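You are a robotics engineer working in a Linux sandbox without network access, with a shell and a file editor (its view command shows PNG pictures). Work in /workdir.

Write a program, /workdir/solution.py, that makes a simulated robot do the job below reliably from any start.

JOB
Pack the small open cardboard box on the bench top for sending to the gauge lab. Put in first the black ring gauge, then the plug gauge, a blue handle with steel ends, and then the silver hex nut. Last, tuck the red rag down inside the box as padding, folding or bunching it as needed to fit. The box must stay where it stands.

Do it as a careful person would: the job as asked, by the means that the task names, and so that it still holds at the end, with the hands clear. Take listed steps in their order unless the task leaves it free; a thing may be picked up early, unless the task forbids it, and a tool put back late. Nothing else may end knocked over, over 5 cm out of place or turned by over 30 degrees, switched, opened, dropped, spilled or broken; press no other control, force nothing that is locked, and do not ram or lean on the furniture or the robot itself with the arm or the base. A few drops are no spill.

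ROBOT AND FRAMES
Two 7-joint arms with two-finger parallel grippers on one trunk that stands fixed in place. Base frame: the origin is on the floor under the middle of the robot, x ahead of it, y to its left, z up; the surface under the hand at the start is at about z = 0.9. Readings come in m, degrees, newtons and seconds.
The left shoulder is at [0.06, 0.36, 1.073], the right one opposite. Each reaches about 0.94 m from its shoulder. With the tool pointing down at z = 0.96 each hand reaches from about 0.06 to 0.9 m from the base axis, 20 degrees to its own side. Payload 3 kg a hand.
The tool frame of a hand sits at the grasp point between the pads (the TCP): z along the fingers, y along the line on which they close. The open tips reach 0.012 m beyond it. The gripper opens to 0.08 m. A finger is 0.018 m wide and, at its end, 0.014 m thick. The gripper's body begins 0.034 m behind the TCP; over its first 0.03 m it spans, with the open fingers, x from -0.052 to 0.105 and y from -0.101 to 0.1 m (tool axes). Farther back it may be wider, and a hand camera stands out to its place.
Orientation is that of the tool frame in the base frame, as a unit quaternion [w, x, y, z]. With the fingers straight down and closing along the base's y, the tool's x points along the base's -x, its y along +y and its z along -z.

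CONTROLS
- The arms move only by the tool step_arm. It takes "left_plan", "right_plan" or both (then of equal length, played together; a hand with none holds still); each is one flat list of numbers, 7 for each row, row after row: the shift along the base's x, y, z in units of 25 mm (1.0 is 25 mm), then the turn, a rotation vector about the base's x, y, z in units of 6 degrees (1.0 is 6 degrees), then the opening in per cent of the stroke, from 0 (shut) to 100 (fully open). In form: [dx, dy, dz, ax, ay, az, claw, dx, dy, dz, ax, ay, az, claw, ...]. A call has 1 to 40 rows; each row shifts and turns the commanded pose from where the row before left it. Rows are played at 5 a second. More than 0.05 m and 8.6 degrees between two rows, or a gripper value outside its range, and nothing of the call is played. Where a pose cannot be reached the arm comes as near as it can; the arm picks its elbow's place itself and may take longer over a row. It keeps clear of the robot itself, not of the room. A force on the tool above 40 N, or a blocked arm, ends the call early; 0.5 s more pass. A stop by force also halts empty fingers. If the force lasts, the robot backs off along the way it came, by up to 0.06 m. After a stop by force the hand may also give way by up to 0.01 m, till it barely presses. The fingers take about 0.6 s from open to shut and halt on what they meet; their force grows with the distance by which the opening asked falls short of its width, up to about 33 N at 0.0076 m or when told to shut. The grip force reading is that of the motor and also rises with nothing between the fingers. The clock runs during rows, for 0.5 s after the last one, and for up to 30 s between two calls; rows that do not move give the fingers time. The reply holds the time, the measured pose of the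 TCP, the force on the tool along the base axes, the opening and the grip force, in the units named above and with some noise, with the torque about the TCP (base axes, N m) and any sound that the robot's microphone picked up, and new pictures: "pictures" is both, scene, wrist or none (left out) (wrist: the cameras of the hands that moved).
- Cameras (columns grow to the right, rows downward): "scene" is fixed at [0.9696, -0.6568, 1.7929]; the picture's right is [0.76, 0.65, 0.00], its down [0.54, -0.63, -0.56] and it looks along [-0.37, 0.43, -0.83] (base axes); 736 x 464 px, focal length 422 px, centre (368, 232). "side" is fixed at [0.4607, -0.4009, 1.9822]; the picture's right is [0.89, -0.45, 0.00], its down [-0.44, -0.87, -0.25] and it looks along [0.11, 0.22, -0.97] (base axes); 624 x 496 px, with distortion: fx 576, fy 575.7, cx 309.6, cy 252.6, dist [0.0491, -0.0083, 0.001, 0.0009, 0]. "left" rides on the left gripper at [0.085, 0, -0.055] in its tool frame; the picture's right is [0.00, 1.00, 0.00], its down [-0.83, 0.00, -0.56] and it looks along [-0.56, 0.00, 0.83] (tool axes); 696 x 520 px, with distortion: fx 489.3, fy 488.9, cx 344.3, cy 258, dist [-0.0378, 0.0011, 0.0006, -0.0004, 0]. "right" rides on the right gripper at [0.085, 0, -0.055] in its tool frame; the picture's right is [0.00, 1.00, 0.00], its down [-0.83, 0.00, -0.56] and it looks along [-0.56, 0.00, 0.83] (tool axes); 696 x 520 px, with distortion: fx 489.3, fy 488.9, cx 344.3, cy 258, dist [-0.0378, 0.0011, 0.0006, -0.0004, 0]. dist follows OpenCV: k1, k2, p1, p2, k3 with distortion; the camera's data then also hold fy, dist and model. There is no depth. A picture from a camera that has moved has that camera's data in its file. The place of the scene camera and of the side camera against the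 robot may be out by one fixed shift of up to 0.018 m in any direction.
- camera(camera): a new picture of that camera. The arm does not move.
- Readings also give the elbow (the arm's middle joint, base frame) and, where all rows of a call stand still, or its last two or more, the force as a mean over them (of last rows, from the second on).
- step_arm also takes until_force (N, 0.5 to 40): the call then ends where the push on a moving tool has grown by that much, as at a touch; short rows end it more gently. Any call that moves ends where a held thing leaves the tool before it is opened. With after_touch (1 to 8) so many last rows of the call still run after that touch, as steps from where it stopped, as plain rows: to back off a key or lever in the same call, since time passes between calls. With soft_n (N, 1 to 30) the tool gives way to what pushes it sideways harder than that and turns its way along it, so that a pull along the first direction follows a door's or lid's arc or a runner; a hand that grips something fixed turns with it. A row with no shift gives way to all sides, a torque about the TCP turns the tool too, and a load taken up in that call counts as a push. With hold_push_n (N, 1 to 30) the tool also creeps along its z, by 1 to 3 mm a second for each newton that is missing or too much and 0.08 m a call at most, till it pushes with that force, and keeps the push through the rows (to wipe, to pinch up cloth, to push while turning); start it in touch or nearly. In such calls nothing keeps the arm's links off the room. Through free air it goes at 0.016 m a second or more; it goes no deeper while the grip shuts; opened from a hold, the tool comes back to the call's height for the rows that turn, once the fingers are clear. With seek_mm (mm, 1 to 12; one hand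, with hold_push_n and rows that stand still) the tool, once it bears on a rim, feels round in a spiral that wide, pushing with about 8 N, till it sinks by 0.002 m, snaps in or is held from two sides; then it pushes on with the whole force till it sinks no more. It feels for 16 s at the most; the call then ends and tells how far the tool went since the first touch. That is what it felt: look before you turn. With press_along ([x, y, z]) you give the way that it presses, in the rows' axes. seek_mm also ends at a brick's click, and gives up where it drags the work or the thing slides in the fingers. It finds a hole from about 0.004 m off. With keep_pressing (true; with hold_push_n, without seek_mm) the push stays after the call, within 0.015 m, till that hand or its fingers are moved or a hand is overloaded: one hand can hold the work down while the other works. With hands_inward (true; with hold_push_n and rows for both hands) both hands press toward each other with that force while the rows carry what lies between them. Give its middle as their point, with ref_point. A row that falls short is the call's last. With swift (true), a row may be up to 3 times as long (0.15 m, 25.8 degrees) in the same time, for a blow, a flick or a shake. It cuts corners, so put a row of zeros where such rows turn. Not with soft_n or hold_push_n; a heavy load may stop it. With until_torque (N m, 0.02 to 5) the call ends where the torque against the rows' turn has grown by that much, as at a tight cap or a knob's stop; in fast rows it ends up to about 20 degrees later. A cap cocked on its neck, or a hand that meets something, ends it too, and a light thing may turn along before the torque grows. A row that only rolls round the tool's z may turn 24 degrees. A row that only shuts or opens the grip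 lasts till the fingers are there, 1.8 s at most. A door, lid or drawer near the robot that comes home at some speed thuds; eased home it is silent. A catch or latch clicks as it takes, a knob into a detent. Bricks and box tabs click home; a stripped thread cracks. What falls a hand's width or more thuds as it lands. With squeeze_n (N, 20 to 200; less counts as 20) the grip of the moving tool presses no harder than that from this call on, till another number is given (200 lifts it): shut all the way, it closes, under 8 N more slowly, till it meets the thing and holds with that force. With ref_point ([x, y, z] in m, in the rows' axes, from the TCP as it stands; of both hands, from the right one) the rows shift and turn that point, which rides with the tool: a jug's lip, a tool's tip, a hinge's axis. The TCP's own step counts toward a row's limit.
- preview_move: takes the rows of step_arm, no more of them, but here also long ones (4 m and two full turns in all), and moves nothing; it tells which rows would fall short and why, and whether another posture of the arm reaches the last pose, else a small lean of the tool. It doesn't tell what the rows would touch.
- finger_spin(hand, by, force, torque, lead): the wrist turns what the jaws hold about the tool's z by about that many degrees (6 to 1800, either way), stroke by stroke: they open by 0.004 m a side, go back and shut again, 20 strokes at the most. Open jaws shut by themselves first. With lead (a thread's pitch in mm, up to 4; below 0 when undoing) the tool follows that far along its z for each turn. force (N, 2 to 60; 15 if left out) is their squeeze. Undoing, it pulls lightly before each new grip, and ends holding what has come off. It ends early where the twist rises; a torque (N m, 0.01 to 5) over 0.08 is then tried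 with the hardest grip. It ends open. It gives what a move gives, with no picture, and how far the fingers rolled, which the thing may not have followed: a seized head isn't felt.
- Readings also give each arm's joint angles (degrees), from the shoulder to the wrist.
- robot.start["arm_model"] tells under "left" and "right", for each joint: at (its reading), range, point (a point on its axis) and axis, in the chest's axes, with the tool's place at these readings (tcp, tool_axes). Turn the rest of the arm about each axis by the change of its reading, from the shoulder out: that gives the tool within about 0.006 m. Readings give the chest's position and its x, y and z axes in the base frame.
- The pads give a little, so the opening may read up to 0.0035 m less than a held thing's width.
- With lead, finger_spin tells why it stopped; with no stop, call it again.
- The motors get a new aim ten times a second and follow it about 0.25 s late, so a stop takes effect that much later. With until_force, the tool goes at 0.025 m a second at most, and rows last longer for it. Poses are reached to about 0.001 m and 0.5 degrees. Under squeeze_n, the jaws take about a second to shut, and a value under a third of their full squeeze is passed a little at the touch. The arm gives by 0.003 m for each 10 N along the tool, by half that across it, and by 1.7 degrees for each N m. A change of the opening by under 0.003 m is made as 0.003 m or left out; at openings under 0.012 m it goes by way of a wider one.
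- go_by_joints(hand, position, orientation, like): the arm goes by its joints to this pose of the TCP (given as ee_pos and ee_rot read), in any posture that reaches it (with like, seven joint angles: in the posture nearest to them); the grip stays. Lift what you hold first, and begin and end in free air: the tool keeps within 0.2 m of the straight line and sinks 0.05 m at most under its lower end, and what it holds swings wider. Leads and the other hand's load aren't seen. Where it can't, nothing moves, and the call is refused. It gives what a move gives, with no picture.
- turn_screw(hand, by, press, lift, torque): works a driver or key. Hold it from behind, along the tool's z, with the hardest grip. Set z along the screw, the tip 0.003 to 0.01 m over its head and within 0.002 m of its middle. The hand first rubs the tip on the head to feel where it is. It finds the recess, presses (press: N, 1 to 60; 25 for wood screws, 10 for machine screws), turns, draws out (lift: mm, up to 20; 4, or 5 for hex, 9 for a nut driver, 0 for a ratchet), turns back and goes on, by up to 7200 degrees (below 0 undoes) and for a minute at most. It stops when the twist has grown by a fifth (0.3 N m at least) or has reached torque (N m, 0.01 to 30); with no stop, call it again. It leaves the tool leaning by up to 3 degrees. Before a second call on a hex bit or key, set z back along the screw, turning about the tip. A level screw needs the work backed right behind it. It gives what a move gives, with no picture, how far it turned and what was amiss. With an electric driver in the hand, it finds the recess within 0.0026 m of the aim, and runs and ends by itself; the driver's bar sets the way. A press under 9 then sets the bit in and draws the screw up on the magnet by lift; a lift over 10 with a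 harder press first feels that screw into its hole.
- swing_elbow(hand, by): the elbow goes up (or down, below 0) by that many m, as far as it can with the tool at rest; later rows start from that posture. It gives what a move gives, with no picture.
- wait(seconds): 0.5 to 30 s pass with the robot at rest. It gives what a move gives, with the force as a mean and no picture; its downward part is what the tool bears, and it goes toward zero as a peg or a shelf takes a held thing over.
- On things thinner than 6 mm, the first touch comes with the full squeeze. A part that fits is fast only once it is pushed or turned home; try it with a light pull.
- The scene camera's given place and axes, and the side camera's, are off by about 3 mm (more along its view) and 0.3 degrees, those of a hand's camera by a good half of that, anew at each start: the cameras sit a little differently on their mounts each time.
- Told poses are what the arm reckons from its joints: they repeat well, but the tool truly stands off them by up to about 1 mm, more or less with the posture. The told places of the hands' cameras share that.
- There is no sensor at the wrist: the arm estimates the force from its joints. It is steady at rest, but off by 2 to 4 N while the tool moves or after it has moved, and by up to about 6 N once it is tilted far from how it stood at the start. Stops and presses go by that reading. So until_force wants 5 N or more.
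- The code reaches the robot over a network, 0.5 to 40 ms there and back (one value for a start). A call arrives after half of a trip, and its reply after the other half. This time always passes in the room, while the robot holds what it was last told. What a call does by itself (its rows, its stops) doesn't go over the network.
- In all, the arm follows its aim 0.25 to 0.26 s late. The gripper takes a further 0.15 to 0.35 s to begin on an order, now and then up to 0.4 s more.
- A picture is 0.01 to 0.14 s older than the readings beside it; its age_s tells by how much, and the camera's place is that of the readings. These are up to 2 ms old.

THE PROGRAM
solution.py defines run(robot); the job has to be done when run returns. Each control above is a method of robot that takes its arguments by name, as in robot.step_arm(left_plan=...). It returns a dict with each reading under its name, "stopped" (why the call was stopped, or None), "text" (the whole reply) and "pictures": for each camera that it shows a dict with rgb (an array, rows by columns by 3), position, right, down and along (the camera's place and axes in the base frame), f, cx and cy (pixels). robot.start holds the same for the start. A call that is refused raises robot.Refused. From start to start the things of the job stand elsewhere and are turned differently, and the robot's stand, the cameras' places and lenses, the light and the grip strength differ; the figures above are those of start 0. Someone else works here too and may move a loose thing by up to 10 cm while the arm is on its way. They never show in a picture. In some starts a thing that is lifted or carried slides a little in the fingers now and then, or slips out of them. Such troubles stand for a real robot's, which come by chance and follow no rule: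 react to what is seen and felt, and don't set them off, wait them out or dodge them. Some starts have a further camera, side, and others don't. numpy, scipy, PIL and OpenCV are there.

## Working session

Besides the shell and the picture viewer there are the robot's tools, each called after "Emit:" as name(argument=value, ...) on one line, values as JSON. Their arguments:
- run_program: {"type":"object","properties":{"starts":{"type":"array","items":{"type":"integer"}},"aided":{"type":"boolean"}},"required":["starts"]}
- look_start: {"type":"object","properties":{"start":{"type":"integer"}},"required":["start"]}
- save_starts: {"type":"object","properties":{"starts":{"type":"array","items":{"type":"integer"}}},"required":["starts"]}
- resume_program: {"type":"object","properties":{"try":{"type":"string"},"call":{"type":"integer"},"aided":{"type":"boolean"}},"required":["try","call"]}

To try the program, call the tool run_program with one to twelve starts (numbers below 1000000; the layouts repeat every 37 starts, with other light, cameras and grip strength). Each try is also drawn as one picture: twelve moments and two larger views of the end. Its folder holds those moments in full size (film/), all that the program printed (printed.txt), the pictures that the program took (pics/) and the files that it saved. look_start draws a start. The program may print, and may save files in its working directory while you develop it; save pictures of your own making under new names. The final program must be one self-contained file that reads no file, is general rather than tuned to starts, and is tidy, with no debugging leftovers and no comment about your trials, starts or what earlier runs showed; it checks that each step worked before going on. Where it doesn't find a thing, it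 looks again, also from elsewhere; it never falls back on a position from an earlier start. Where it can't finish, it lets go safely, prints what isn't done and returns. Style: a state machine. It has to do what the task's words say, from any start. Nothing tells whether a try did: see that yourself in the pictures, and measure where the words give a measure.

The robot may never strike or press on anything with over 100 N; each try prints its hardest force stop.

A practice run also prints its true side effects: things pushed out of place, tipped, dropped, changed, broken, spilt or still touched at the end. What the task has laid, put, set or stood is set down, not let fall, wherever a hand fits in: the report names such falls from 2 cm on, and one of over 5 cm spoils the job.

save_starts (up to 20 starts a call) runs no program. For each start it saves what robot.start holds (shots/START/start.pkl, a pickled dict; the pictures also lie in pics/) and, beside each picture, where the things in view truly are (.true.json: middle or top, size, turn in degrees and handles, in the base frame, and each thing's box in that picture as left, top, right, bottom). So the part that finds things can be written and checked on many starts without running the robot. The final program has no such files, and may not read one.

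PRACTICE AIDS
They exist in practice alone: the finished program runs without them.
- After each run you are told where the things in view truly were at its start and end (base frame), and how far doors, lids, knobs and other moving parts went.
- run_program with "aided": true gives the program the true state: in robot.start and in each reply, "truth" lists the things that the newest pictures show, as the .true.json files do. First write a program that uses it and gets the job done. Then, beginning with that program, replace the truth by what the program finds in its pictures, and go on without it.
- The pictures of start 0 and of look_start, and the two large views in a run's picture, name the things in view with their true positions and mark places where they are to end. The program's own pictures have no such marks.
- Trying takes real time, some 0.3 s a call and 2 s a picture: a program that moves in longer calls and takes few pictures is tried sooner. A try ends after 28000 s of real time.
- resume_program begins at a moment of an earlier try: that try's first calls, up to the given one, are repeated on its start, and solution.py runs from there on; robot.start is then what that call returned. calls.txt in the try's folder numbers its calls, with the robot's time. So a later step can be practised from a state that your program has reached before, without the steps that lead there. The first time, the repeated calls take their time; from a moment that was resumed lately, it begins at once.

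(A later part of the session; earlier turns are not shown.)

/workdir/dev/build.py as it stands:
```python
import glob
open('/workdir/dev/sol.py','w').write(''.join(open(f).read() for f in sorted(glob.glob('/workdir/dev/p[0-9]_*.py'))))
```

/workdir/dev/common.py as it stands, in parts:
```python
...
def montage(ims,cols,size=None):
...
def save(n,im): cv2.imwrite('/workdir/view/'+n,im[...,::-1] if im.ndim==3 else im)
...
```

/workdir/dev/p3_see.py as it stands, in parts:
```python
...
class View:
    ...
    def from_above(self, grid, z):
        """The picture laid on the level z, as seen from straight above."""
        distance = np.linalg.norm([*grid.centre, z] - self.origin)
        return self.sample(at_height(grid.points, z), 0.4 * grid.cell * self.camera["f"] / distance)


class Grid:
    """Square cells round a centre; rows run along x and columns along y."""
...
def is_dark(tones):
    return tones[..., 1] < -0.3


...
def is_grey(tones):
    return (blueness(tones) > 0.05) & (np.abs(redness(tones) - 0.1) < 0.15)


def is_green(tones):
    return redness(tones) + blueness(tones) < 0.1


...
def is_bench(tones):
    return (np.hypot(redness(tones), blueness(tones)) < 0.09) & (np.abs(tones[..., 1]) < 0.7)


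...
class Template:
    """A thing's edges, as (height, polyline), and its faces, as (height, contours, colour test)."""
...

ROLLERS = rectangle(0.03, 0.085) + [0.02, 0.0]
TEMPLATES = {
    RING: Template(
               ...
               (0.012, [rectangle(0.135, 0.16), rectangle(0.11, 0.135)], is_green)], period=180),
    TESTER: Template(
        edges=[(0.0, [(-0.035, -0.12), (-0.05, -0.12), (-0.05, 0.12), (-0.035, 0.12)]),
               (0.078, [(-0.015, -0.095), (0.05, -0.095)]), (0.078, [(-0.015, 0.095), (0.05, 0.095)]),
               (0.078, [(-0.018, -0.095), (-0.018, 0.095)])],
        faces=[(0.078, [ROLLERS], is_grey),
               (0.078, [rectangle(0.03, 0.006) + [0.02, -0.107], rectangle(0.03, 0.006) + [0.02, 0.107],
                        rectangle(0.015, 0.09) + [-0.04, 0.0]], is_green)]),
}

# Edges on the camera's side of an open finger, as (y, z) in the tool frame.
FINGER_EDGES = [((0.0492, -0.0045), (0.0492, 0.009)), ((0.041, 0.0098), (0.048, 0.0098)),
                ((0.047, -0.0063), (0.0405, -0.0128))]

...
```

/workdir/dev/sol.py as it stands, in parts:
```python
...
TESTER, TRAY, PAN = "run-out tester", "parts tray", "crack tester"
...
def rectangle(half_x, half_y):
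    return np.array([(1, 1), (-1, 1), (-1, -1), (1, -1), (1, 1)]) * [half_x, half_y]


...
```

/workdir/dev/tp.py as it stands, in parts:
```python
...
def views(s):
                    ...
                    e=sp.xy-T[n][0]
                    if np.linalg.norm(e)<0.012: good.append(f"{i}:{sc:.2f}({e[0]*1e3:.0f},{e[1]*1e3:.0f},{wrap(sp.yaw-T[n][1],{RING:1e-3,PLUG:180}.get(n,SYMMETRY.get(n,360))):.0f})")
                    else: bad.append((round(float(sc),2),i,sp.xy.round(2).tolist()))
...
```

```bash
cd /workdir/dev; sed -i 's/SYMMETRY.get(n,360)/(TEMPLATES[n].period or 360) if n in TEMPLATES else 0/' tp.py; python3 tp.py RING,NUT,BOX,TESTER,TRAY
```

```text
ring gauge
  2 0:0.61(-0,-1,0) 1:0.55(1,-1,0) 2:0.56(1,-0,0) 3:0.60(-0,-2,0) 5:0.56(0,-1,0) BAD []
  4 0:0.60(-3,3,-0) 1:0.17(1,0,-0) 2:0.18(2,1,-0) 3:0.22(0,-1,-0) 5:0.57(-1,2,-0) 6:0.35(1,-1,-0) BAD [(0.13, 6, [0.61, -0.05])]
  5 0:0.26(-1,2,-0) 1:0.51(0,1,-0) 2:0.48(-2,-3,-0) 5:0.47(-1,1,-0) BAD [(0.17, 2, [0.89, 0.09]), (0.14, 5, [0.89, 0.1])]
  6 0:0.57(-2,1,0) 1:0.58(-0,0,0) 2:0.44(-1,-1,0) 3:0.18(-2,-1,0) 5:0.60(-1,1,0) BAD [(0.16, 2, [0.79, 0.17])]
  8 0:0.47(-3,1,-0) 1:0.60(-3,1,-0) 2:0.57(-3,-2,-0) 5:0.54(-5,0,-0) BAD []
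  15 1:0.55(-2,-0,0) 2:0.48(-2,-1,0) 3:0.49(-2,-1,0) 5:0.51(-4,-0,0) BAD [(0.19, 5, [0.84, -0.0])]
  16 1:0.51(1,-1,-0) 2:0.57(-1,-1,-0) 3:0.32(-5,-3,-0) 5:0.46(-3,1,-0) BAD [(0.2, 1, [0.89, -0.03]), (0.14, 3, [0.88, -0.04])]
  18 1:0.54(-3,1,0) 2:0.56(1,1,0) 3:0.27(-2,1,0) 5:0.51(-3,2,0) 6:0.35(-0,0,0) BAD [(0.15, 1, [0.9, -0.03]), (0.11, 5, [0.9, -0.03])]
30.364395141601562
hex nut
  2 1:0.64(-1,-1,-1) 2:0.68(0,0,1) 3:0.60(-1,-1,1) 5:0.61(-2,-1,1) BAD [(0.29, 0, [0.6, 0.32]), (0.28, 0, [0.61, 0.43])]
  4 3:0.89(-1,-1,0) 6:0.68(0,0,0) BAD [(0.31, 5, [0.6, 0.28]), (0.3, 5, [0.6, 0.22])]
  5 0:0.52(-3,2,1) 1:0.55(-1,0,1) 2:0.57(-3,-4,-1) 5:0.53(-3,1,1) BAD [(0.3, 0, [0.66, 0.22]), (0.29, 1, [0.66, 0.28])]
  6 0:0.63(-1,3,1) 1:0.66(0,1,1) 2:0.59(-1,-0,1) 3:0.76(-2,-1,-1) 5:0.67(-1,2,1) 6:0.55(-2,-1,1) BAD [(0.27, 1, [0.66, 0.32]), (0.25, 5, [0.8, 0.45])]
  8 0:0.86(-2,0,0) 1:0.72(-2,-1,0) 2:0.68(-1,-1,0) 3:0.69(-2,-2,0) 5:0.82(-3,-1,0) BAD [(0.33, 0, [0.65, 0.27]), (0.31, 0, [0.66, 0.32])]
  15 0:0.90(-1,-0,0) 3:0.27(-1,-0,2) 5:0.83(-2,-1,0) BAD [(0.28, 0, [0.61, 0.43]), (0.28, 0, [0.6, 0.26])]
  16 0:0.33(0,4,2) 3:0.86(-2,-2,0) 5:0.72(-1,1,0) 5:0.44(-7,5,0) 6:0.65(-2,-3,0) BAD [(0.31, 0, [0.61, 0.26]), (0.29, 5, [0.61, 0.38])]
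  18 0:0.56(-4,-1,0) 1:0.61(-4,-2,0) 5:0.72(-3,-1,0) BAD [(0.27, 0, [0.61, 0.43]), (0.26, 1, [1.04, 0.09])]
31.944429874420166
box
  2 4:0.66(-0,0,-0) 6:0.80(1,1,-0) BAD [(0.2, 6, [0.77, -0.6]), (0.16, 4, [0.87, -0.52])]
  4 4:0.77(-0,0,1) 6:0.63(-2,1,1) BAD [(0.25, 6, [0.63, -0.47]), (0.24, 6, [0.67, -0.29])]
  5 4:0.70(-2,-0,-0) 6:0.24(-2,-0,-0) BAD [(0.2, 4, [0.68, -0.66]), (0.18, 2, [0.75, -0.25])]
  6 4:0.86(-2,1,0) 6:0.71(-4,2,0) BAD [(0.33, 4, [0.7, -0.39]), (0.17, 2, [0.72, -0.14])]
  8 4:0.86(-2,-1,-1) 6:0.62(-4,1,-1) BAD [(0.26, 6, [0.75, -0.49]), (0.19, 2, [0.75, -0.25])]
  15 4:0.79(-2,-0,-0) 6:0.80(-3,0,-0) BAD [(0.25, 6, [0.66, -0.55]), (0.25, 4, [0.77, -0.48])]
  16 4:0.89(-1,-1,-0) 6:0.78(-3,0,-0) BAD [(0.27, 6, [0.62, -0.42]), (0.22, 4, [0.72, -0.5])]
  18 4:0.86(0,1,-0) 6:0.73(0,2,-0) BAD [(0.2, 6, [0.73, -0.46]), (0.2, 4, [0.72, -0.47])]
55.38507652282715
run-out tester
  2 1:0.63(2,-2,0) 2:0.28(3,2,0) 5:0.35(-2,-1,0) BAD [(0.55, 0, [0.6, 0.31]), (0.37, 0, [0.6, 0.38])]
  4 1:0.59(0,0,0) 2:0.27(3,-0,0) 5:0.45(-1,-2,0) BAD [(0.59, 0, [0.59, 0.27]), (0.42, 0, [0.59, 0.34])]
  5 1:0.52(0,0,0) 5:0.58(11,-1,0) BAD [(0.67, 0, [0.63, 0.27]), (0.64, 5, [0.62, 0.26])]
  6 1:0.53(5,2,0) 5:0.62(5,1,0) BAD [(0.5, 0, [0.63, 0.35]), (0.46, 5, [0.65, 0.32])]
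  8 1:0.64(-3,1,0) 5:0.65(-5,1,0) BAD [(0.52, 5, [0.63, 0.27]), (0.52, 0, [0.63, 0.27])]
  15 1:0.69(5,-0,0) 2:0.27(2,-0,0) 5:0.64(0,1,0) BAD [(0.56, 0, [0.59, 0.31]), (0.38, 5, [0.57, 0.28])]
  16 1:0.53(8,-0,0) 2:0.32(2,0,0) 5:0.57(-4,3,0) BAD [(0.54, 0, [0.6, 0.31]), (0.36, 0, [0.6, 0.38])]
  18 1:0.49(-2,1,0) 5:0.72(4,-2,0) BAD [(0.49, 0, [0.6, 0.33]), (0.36, 0, [0.6, 0.38])]
9.914868831634521
parts tray
  2 0:0.56(-5,-3,0) 1:0.14(0,-8,0) 5:0.45(-0,-3,0) BAD [(0.16, 0, [0.67, 0.24]), (0.15, 1, [0.99, 0.13])]
  4 0:0.53(-9,1,0) 1:0.20(-0,-6,0) 5:0.52(-2,-1,0) BAD [(0.13, 1, [0.99, 0.07]), (0.11, 5, [1.0, 0.06])]
  5 0:0.51(-2,1,0) 1:0.32(0,-12,0) 5:0.60(-2,0,1) BAD [(0.19, 5, [0.73, 0.2]), (0.16, 0, [0.73, 0.19])]
  6 1:0.16(0,-1,0) 5:0.53(-6,-6,0) BAD [(0.29, 0, [0.73, 0.38]), (0.2, 5, [0.72, 0.29])]
  8 0:0.59(-3,-0,0) 1:0.39(-4,-7,0) 5:0.68(-4,-2,0) BAD [(0.17, 0, [0.73, 0.19]), (0.15, 5, [0.73, 0.2])]
  15 0:0.53(-6,-2,0) 1:0.13(-0,-8,0) 5:0.47(-3,-3,0) BAD [(0.14, 5, [0.68, 0.24]), (0.14, 0, [0.67, 0.24])]
  16 0:0.53(-7,-0,0) 1:0.14(-0,-7,0) 5:0.61(-3,-2,0) BAD [(0.21, 1, [0.99, 0.14]), (0.17, 5, [0.68, 0.25])]
  18 0:0.37(-7,-7,0) 5:0.34(-2,-7,0) BAD [(0.07, 1, [0.99, 0.2])]
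97.32223963737488
```

```bash
cd /workdir/dev; python3 -c "
from tp import *
ims=[]
for s,i in ((2,1),(5,1),(6,1),(8,1),(15,1),(16,1),(18,1),(16,2)):
    V,T=views(s); v=V[i]; g=Grid(T[TESTER][0]+[0.03,-0.03],0.2,0.001); t,seen=v.from_above(g,0.9); t=t[90:290]; 
    im=np.clip(np.exp(t)*120,0,255).astype(np.uint8); im[30,::6]=(255,0,0)
    m=np.dstack([is_grey(t),is_green(t)&(t[...,1]<-0.25),is_bench(t)&(t[...,1]>-0.25)]).astype(np.uint8)*255
    ims.append(np.vstack([im,m]))
save('a.png',montage(ims,4))"
```

```text
(no output)
```

View /workdir/view/a.png

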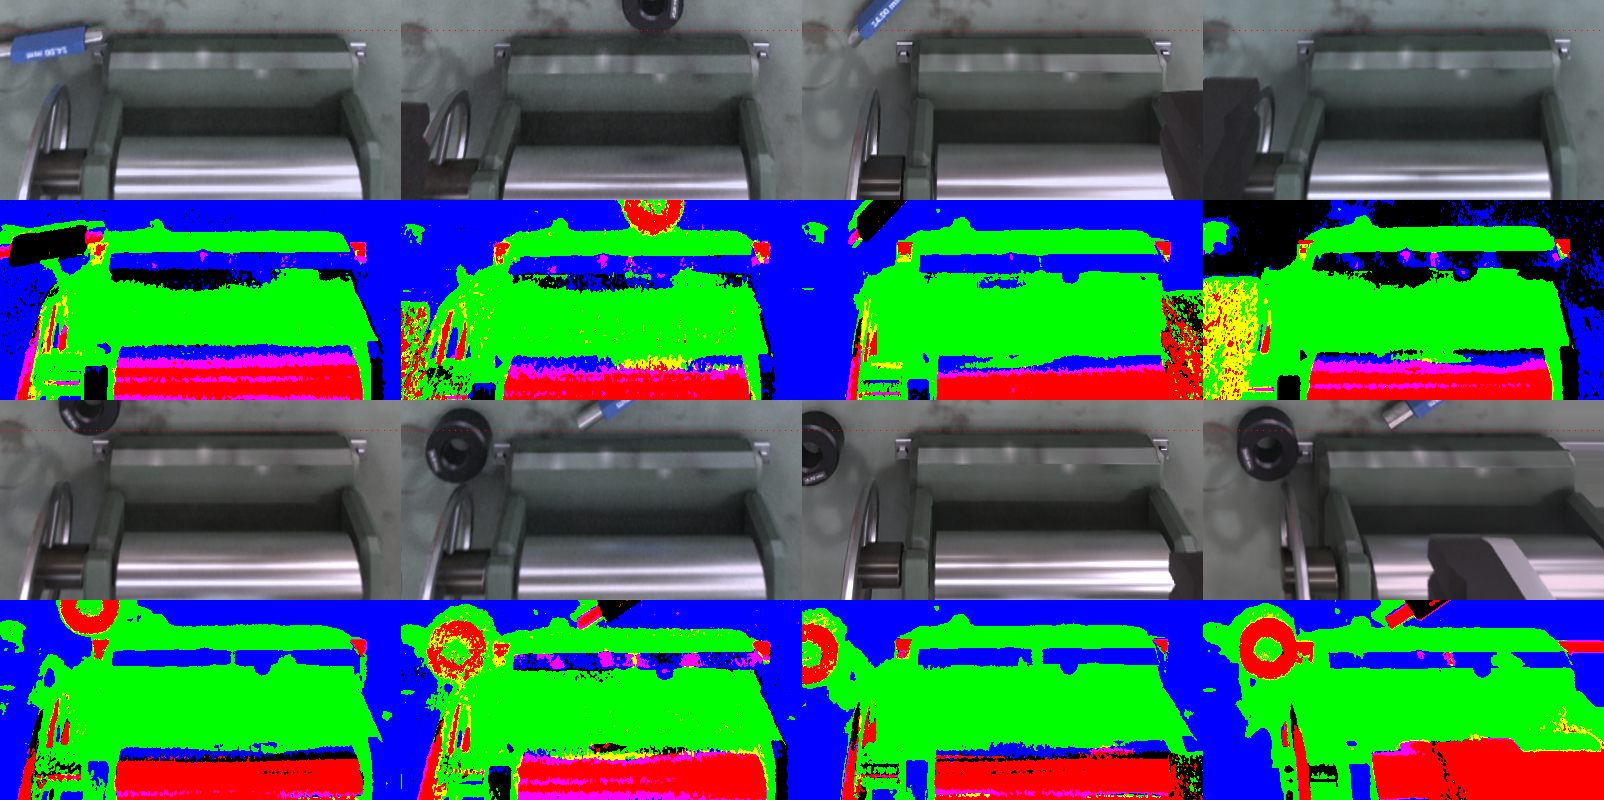

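```bash
cd /workdir/dev; python3 - <<'E'
src=open('p3_see.py').read()
i=src.index('    TESTER: Template('); j=src.index('# Edges on the camera')
src=src[:i]+'''    TESTER: Template(
        edges=[(0.02, [(-0.05, -0.11), (-0.05, 0.11)]), (0.03, [(-0.04, -0.11), (-0.04, 0.11)]),
               (0.057, [(-0.012, -0.095), (-0.012, 0.095)]),
               (0.003, [(-0.04, -0.12), (-0.04, -0.135), (-0.024, -0.135)]),
               (0.003, [(-0.04, 0.12), (-0.04, 0.135), (-0.024, 0.135)]),
               (0.078, [(-0.015, -0.095), (0.05, -0.095)]), (0.078, [(-0.015, 0.095), (0.05, 0.095)])],
        faces=[(0.078, [rectangle(0.03, 0.085) + [0.02, 0.0]], is_grey),
               (0.03, [rectangle(0.018, 0.09) + [-0.018, 0.0]], is_green),
               (0.01, [rectangle(0.005, 0.1) + [-0.05, 0.0]], lambda tones: is_dark(tones) & is_green(tones))]),
}

'''+src[j:]
src=src.replace('ROLLERS = rectangle(0.03, 0.085) + [0.02, 0.0]\n','')
open('p3_see.py','w').write(src)
E
python3 tp.py TESTER all
```

```text
run-out tester
  0 0:0.55(-1,-1,0) BAD [(0.18, 0, [0.9, 0.11]), (0.16, 0, [0.9, 0.25])]
  1 0:0.52(3,4,0) BAD [(0.62, 0, [0.62, 0.25]), (0.37, 0, [0.62, 0.19])]
  2 1:0.52(3,-2,0) 2:0.28(3,2,0) 5:0.28(4,-1,0) BAD [(0.39, 5, [0.58, 0.28]), (0.25, 5, [0.58, 0.22])]
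  3 0:0.52(-2,-0,0) BAD [(0.49, 0, [0.57, 0.28]), (0.25, 0, [0.57, 0.37])]
  4 1:0.53(1,-0,0) 2:0.34(4,-0,0) 5:0.43(-1,-2,0) BAD [(0.14, 5, [0.95, 0.02]), (0.14, 2, [0.95, 0.02])]
  5 1:0.50(2,-1,0) 2:0.41(-0,-3,0) 5:0.45(3,-0,0) BAD [(0.59, 0, [0.64, 0.27]), (0.55, 5, [0.62, 0.26])]
  6 1:0.51(1,2,0) 2:0.13(1,2,0) 5:0.59(0,1,0) BAD [(0.54, 0, [0.63, 0.35]), (0.35, 0, [0.63, 0.42])]
  7 0:0.54(2,0,0) BAD [(0.17, 0, [0.9, 0.11]), (0.15, 0, [0.9, 0.24])]
  8 1:0.53(-1,1,0) 2:0.37(-1,-3,0) 5:0.50(-3,1,0) BAD [(0.52, 5, [0.63, 0.27]), (0.51, 0, [0.63, 0.27])]
  9 0:0.53(1,0,0) BAD [(0.45, 0, [0.52, 0.28]), (0.28, 0, [0.52, 0.33])]
  10 0:0.60(2,-2,0) BAD [(0.16, 0, [0.95, 0.01]), (0.15, 0, [0.95, 0.14])]
  11 0:0.51(-0,-2,0) BAD [(0.18, 0, [1.0, 0.06]), (0.14, 0, [1.0, 0.19])]
  12 0:0.51(0,2,0) BAD [(0.15, 0, [0.95, 0.2]), (0.15, 0, [0.95, 0.07])]
  13 0:0.53(-0,0,0) BAD [(0.18, 0, [0.59, 0.27]), (0.16, 0, [0.95, 0.07])]
  14 0:0.57(2,1,0) BAD [(0.41, 0, [0.58, 0.27]), (0.32, 0, [0.58, 0.34])]
  15 1:0.53(-1,-0,0) 2:0.25(1,-0,0) 5:0.49(-2,1,0) BAD [(0.37, 5, [0.57, 0.28]), (0.29, 5, [0.58, 0.22])]
  16 1:0.49(3,1,0) 2:0.26(2,0,0) 5:0.51(-1,2,0) BAD [(0.51, 5, [0.58, 0.3]), (0.31, 5, [0.58, 0.37])]
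  17 0:0.47(-1,-0,0) BAD [(0.12, 0, [1.0, 0.07]), (0.1, 0, [1.0, 0.2])]
  18 1:0.48(-2,1,0) 5:0.52(-2,-2,0) BAD [(0.22, 2, [0.95, 0.16]), (0.18, 1, [0.95, 0.25])]
  19 0:0.48(3,-2,0) BAD [(0.58, 0, [0.58, 0.37]), (0.47, 0, [0.58, 0.43])]
40.084336042404175
```

```bash
cd /workdir; ls dev; cat dev/p1_head.py dev/p2_hand.py
```

```text
__pycache__
build.py
common.py
mot.py
ov.py
p1_head.py
p2_hand.py
p3_see.py
sol.py
tp.py
"""Pack the ring gauge, the plug gauge, the hex nut and the rag into the shipping box.

The hand cameras find the parts and the equipment round them by their known shapes.
Each grasp and each set-down is chosen among many hand poses for reach and clearance.
A part that the right hand cannot take from straight above is first brought nearer.
Lengths are in metres and angles in degrees, in the base frame unless said otherwise.
"""
import itertools
from dataclasses import dataclass, replace

import cv2
import numpy as np
from scipy.spatial import ConvexHull
from scipy.spatial.transform import Rotation

BENCH = 0.9
UP = np.array([0.0, 0.0, 1.0])
STROKE = 0.08

RING, PLUG, NUT, RAG, BOX = "ring gauge", "plug gauge", "hex nut", "rag", "box"
TESTER, TRAY, PAN = "run-out tester", "parts tray", "crack tester"
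PARTS = (RING, PLUG, NUT)

BOX_HALF = np.array([0.11, 0.08])
BOX_WALL = 0.004
BOX_FLOOR = BENCH + BOX_WALL
BOX_RIM = BENCH + 0.07
RAG_SIDE = 0.2
HEIGHT = {RING: 0.02, PLUG: 0.019, NUT: 0.015}
WIDTH = {RING: 0.059, PLUG: 0.022, NUT: 0.027}
HANDLE_HALF = 0.036
PLUG_HALF = 0.062


# ---------------------------------------------------------------- geometry

def turn(yaw):
    """The rotation by yaw about the vertical."""
    return Rotation.from_euler("z", yaw, degrees=True).as_matrix()


def wrap(angle, period=360.0):
    return (angle + period / 2) % period - period / 2


def polygon(radius, sides):
    angle = np.linspace(0, 2 * np.pi, sides + 1)
    return radius * np.column_stack([np.cos(angle), np.sin(angle)])


def rectangle(half_x, half_y):
    return np.array([(1, 1), (-1, 1), (-1, -1), (1, -1), (1, 1)]) * [half_x, half_y]


def at_height(points, z):
    points = np.asarray(points, float)
    return np.concatenate([points, np.full(points.shape[:-1] + (1,), z)], axis=-1)


def corners(xs, ys, zs):
    return np.array(list(itertools.product(xs, ys, zs)), float)


@dataclass(frozen=True)
class Spot:
    """Where a thing stands: the middle of its foot and its turn about the vertical."""
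    x: float
    y: float
    yaw: float = 0.0
    z: float = BENCH

    @property
    def xy(self):
        return np.array([self.x, self.y])

    @property
    def foot(self):
        return np.array([self.x, self.y, self.z])

    def to_base(self, points):
        return np.asarray(points) @ turn(self.yaw).T + self.foot

    def to_own(self, points):
        return (np.asarray(points) - self.foot) @ turn(self.yaw)

    def distance(self, other):
        return float(np.linalg.norm(self.xy - other.xy))


# ---------------------------------------------------------------- the hand's shape

class Solid:
    """A convex body; distances are taken to its face planes, so they err on the safe side."""

    def __init__(self, *vertices):
        self.vertices = np.vstack(vertices)
        self.planes = np.unique(ConvexHull(self.vertices).equations.round(6), axis=0)

    def distance(self, points):
        return (points @ self.planes[:, :3].T + self.planes[:, 3]).max(1).min(initial=1.0)


def finger_solids(opening):
    solids = []
    for side in (-1, 1):
        def slab(half_x, inner, outer, z):
            return corners((-half_x, half_x), side * (opening / 2 + np.array([inner, outer])), [z])
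        solids.append(Solid(slab(0.009, 0, 0.014, 0.012), slab(0.009, 0, 0.015, -0.005)))
        solids.append(Solid(slab(0.009, 0, 0.015, -0.005), slab(0.011, 0.004, 0.026, -0.022),
                            slab(0.011, 0.004, 0.026, -0.034)))
    return solids
```

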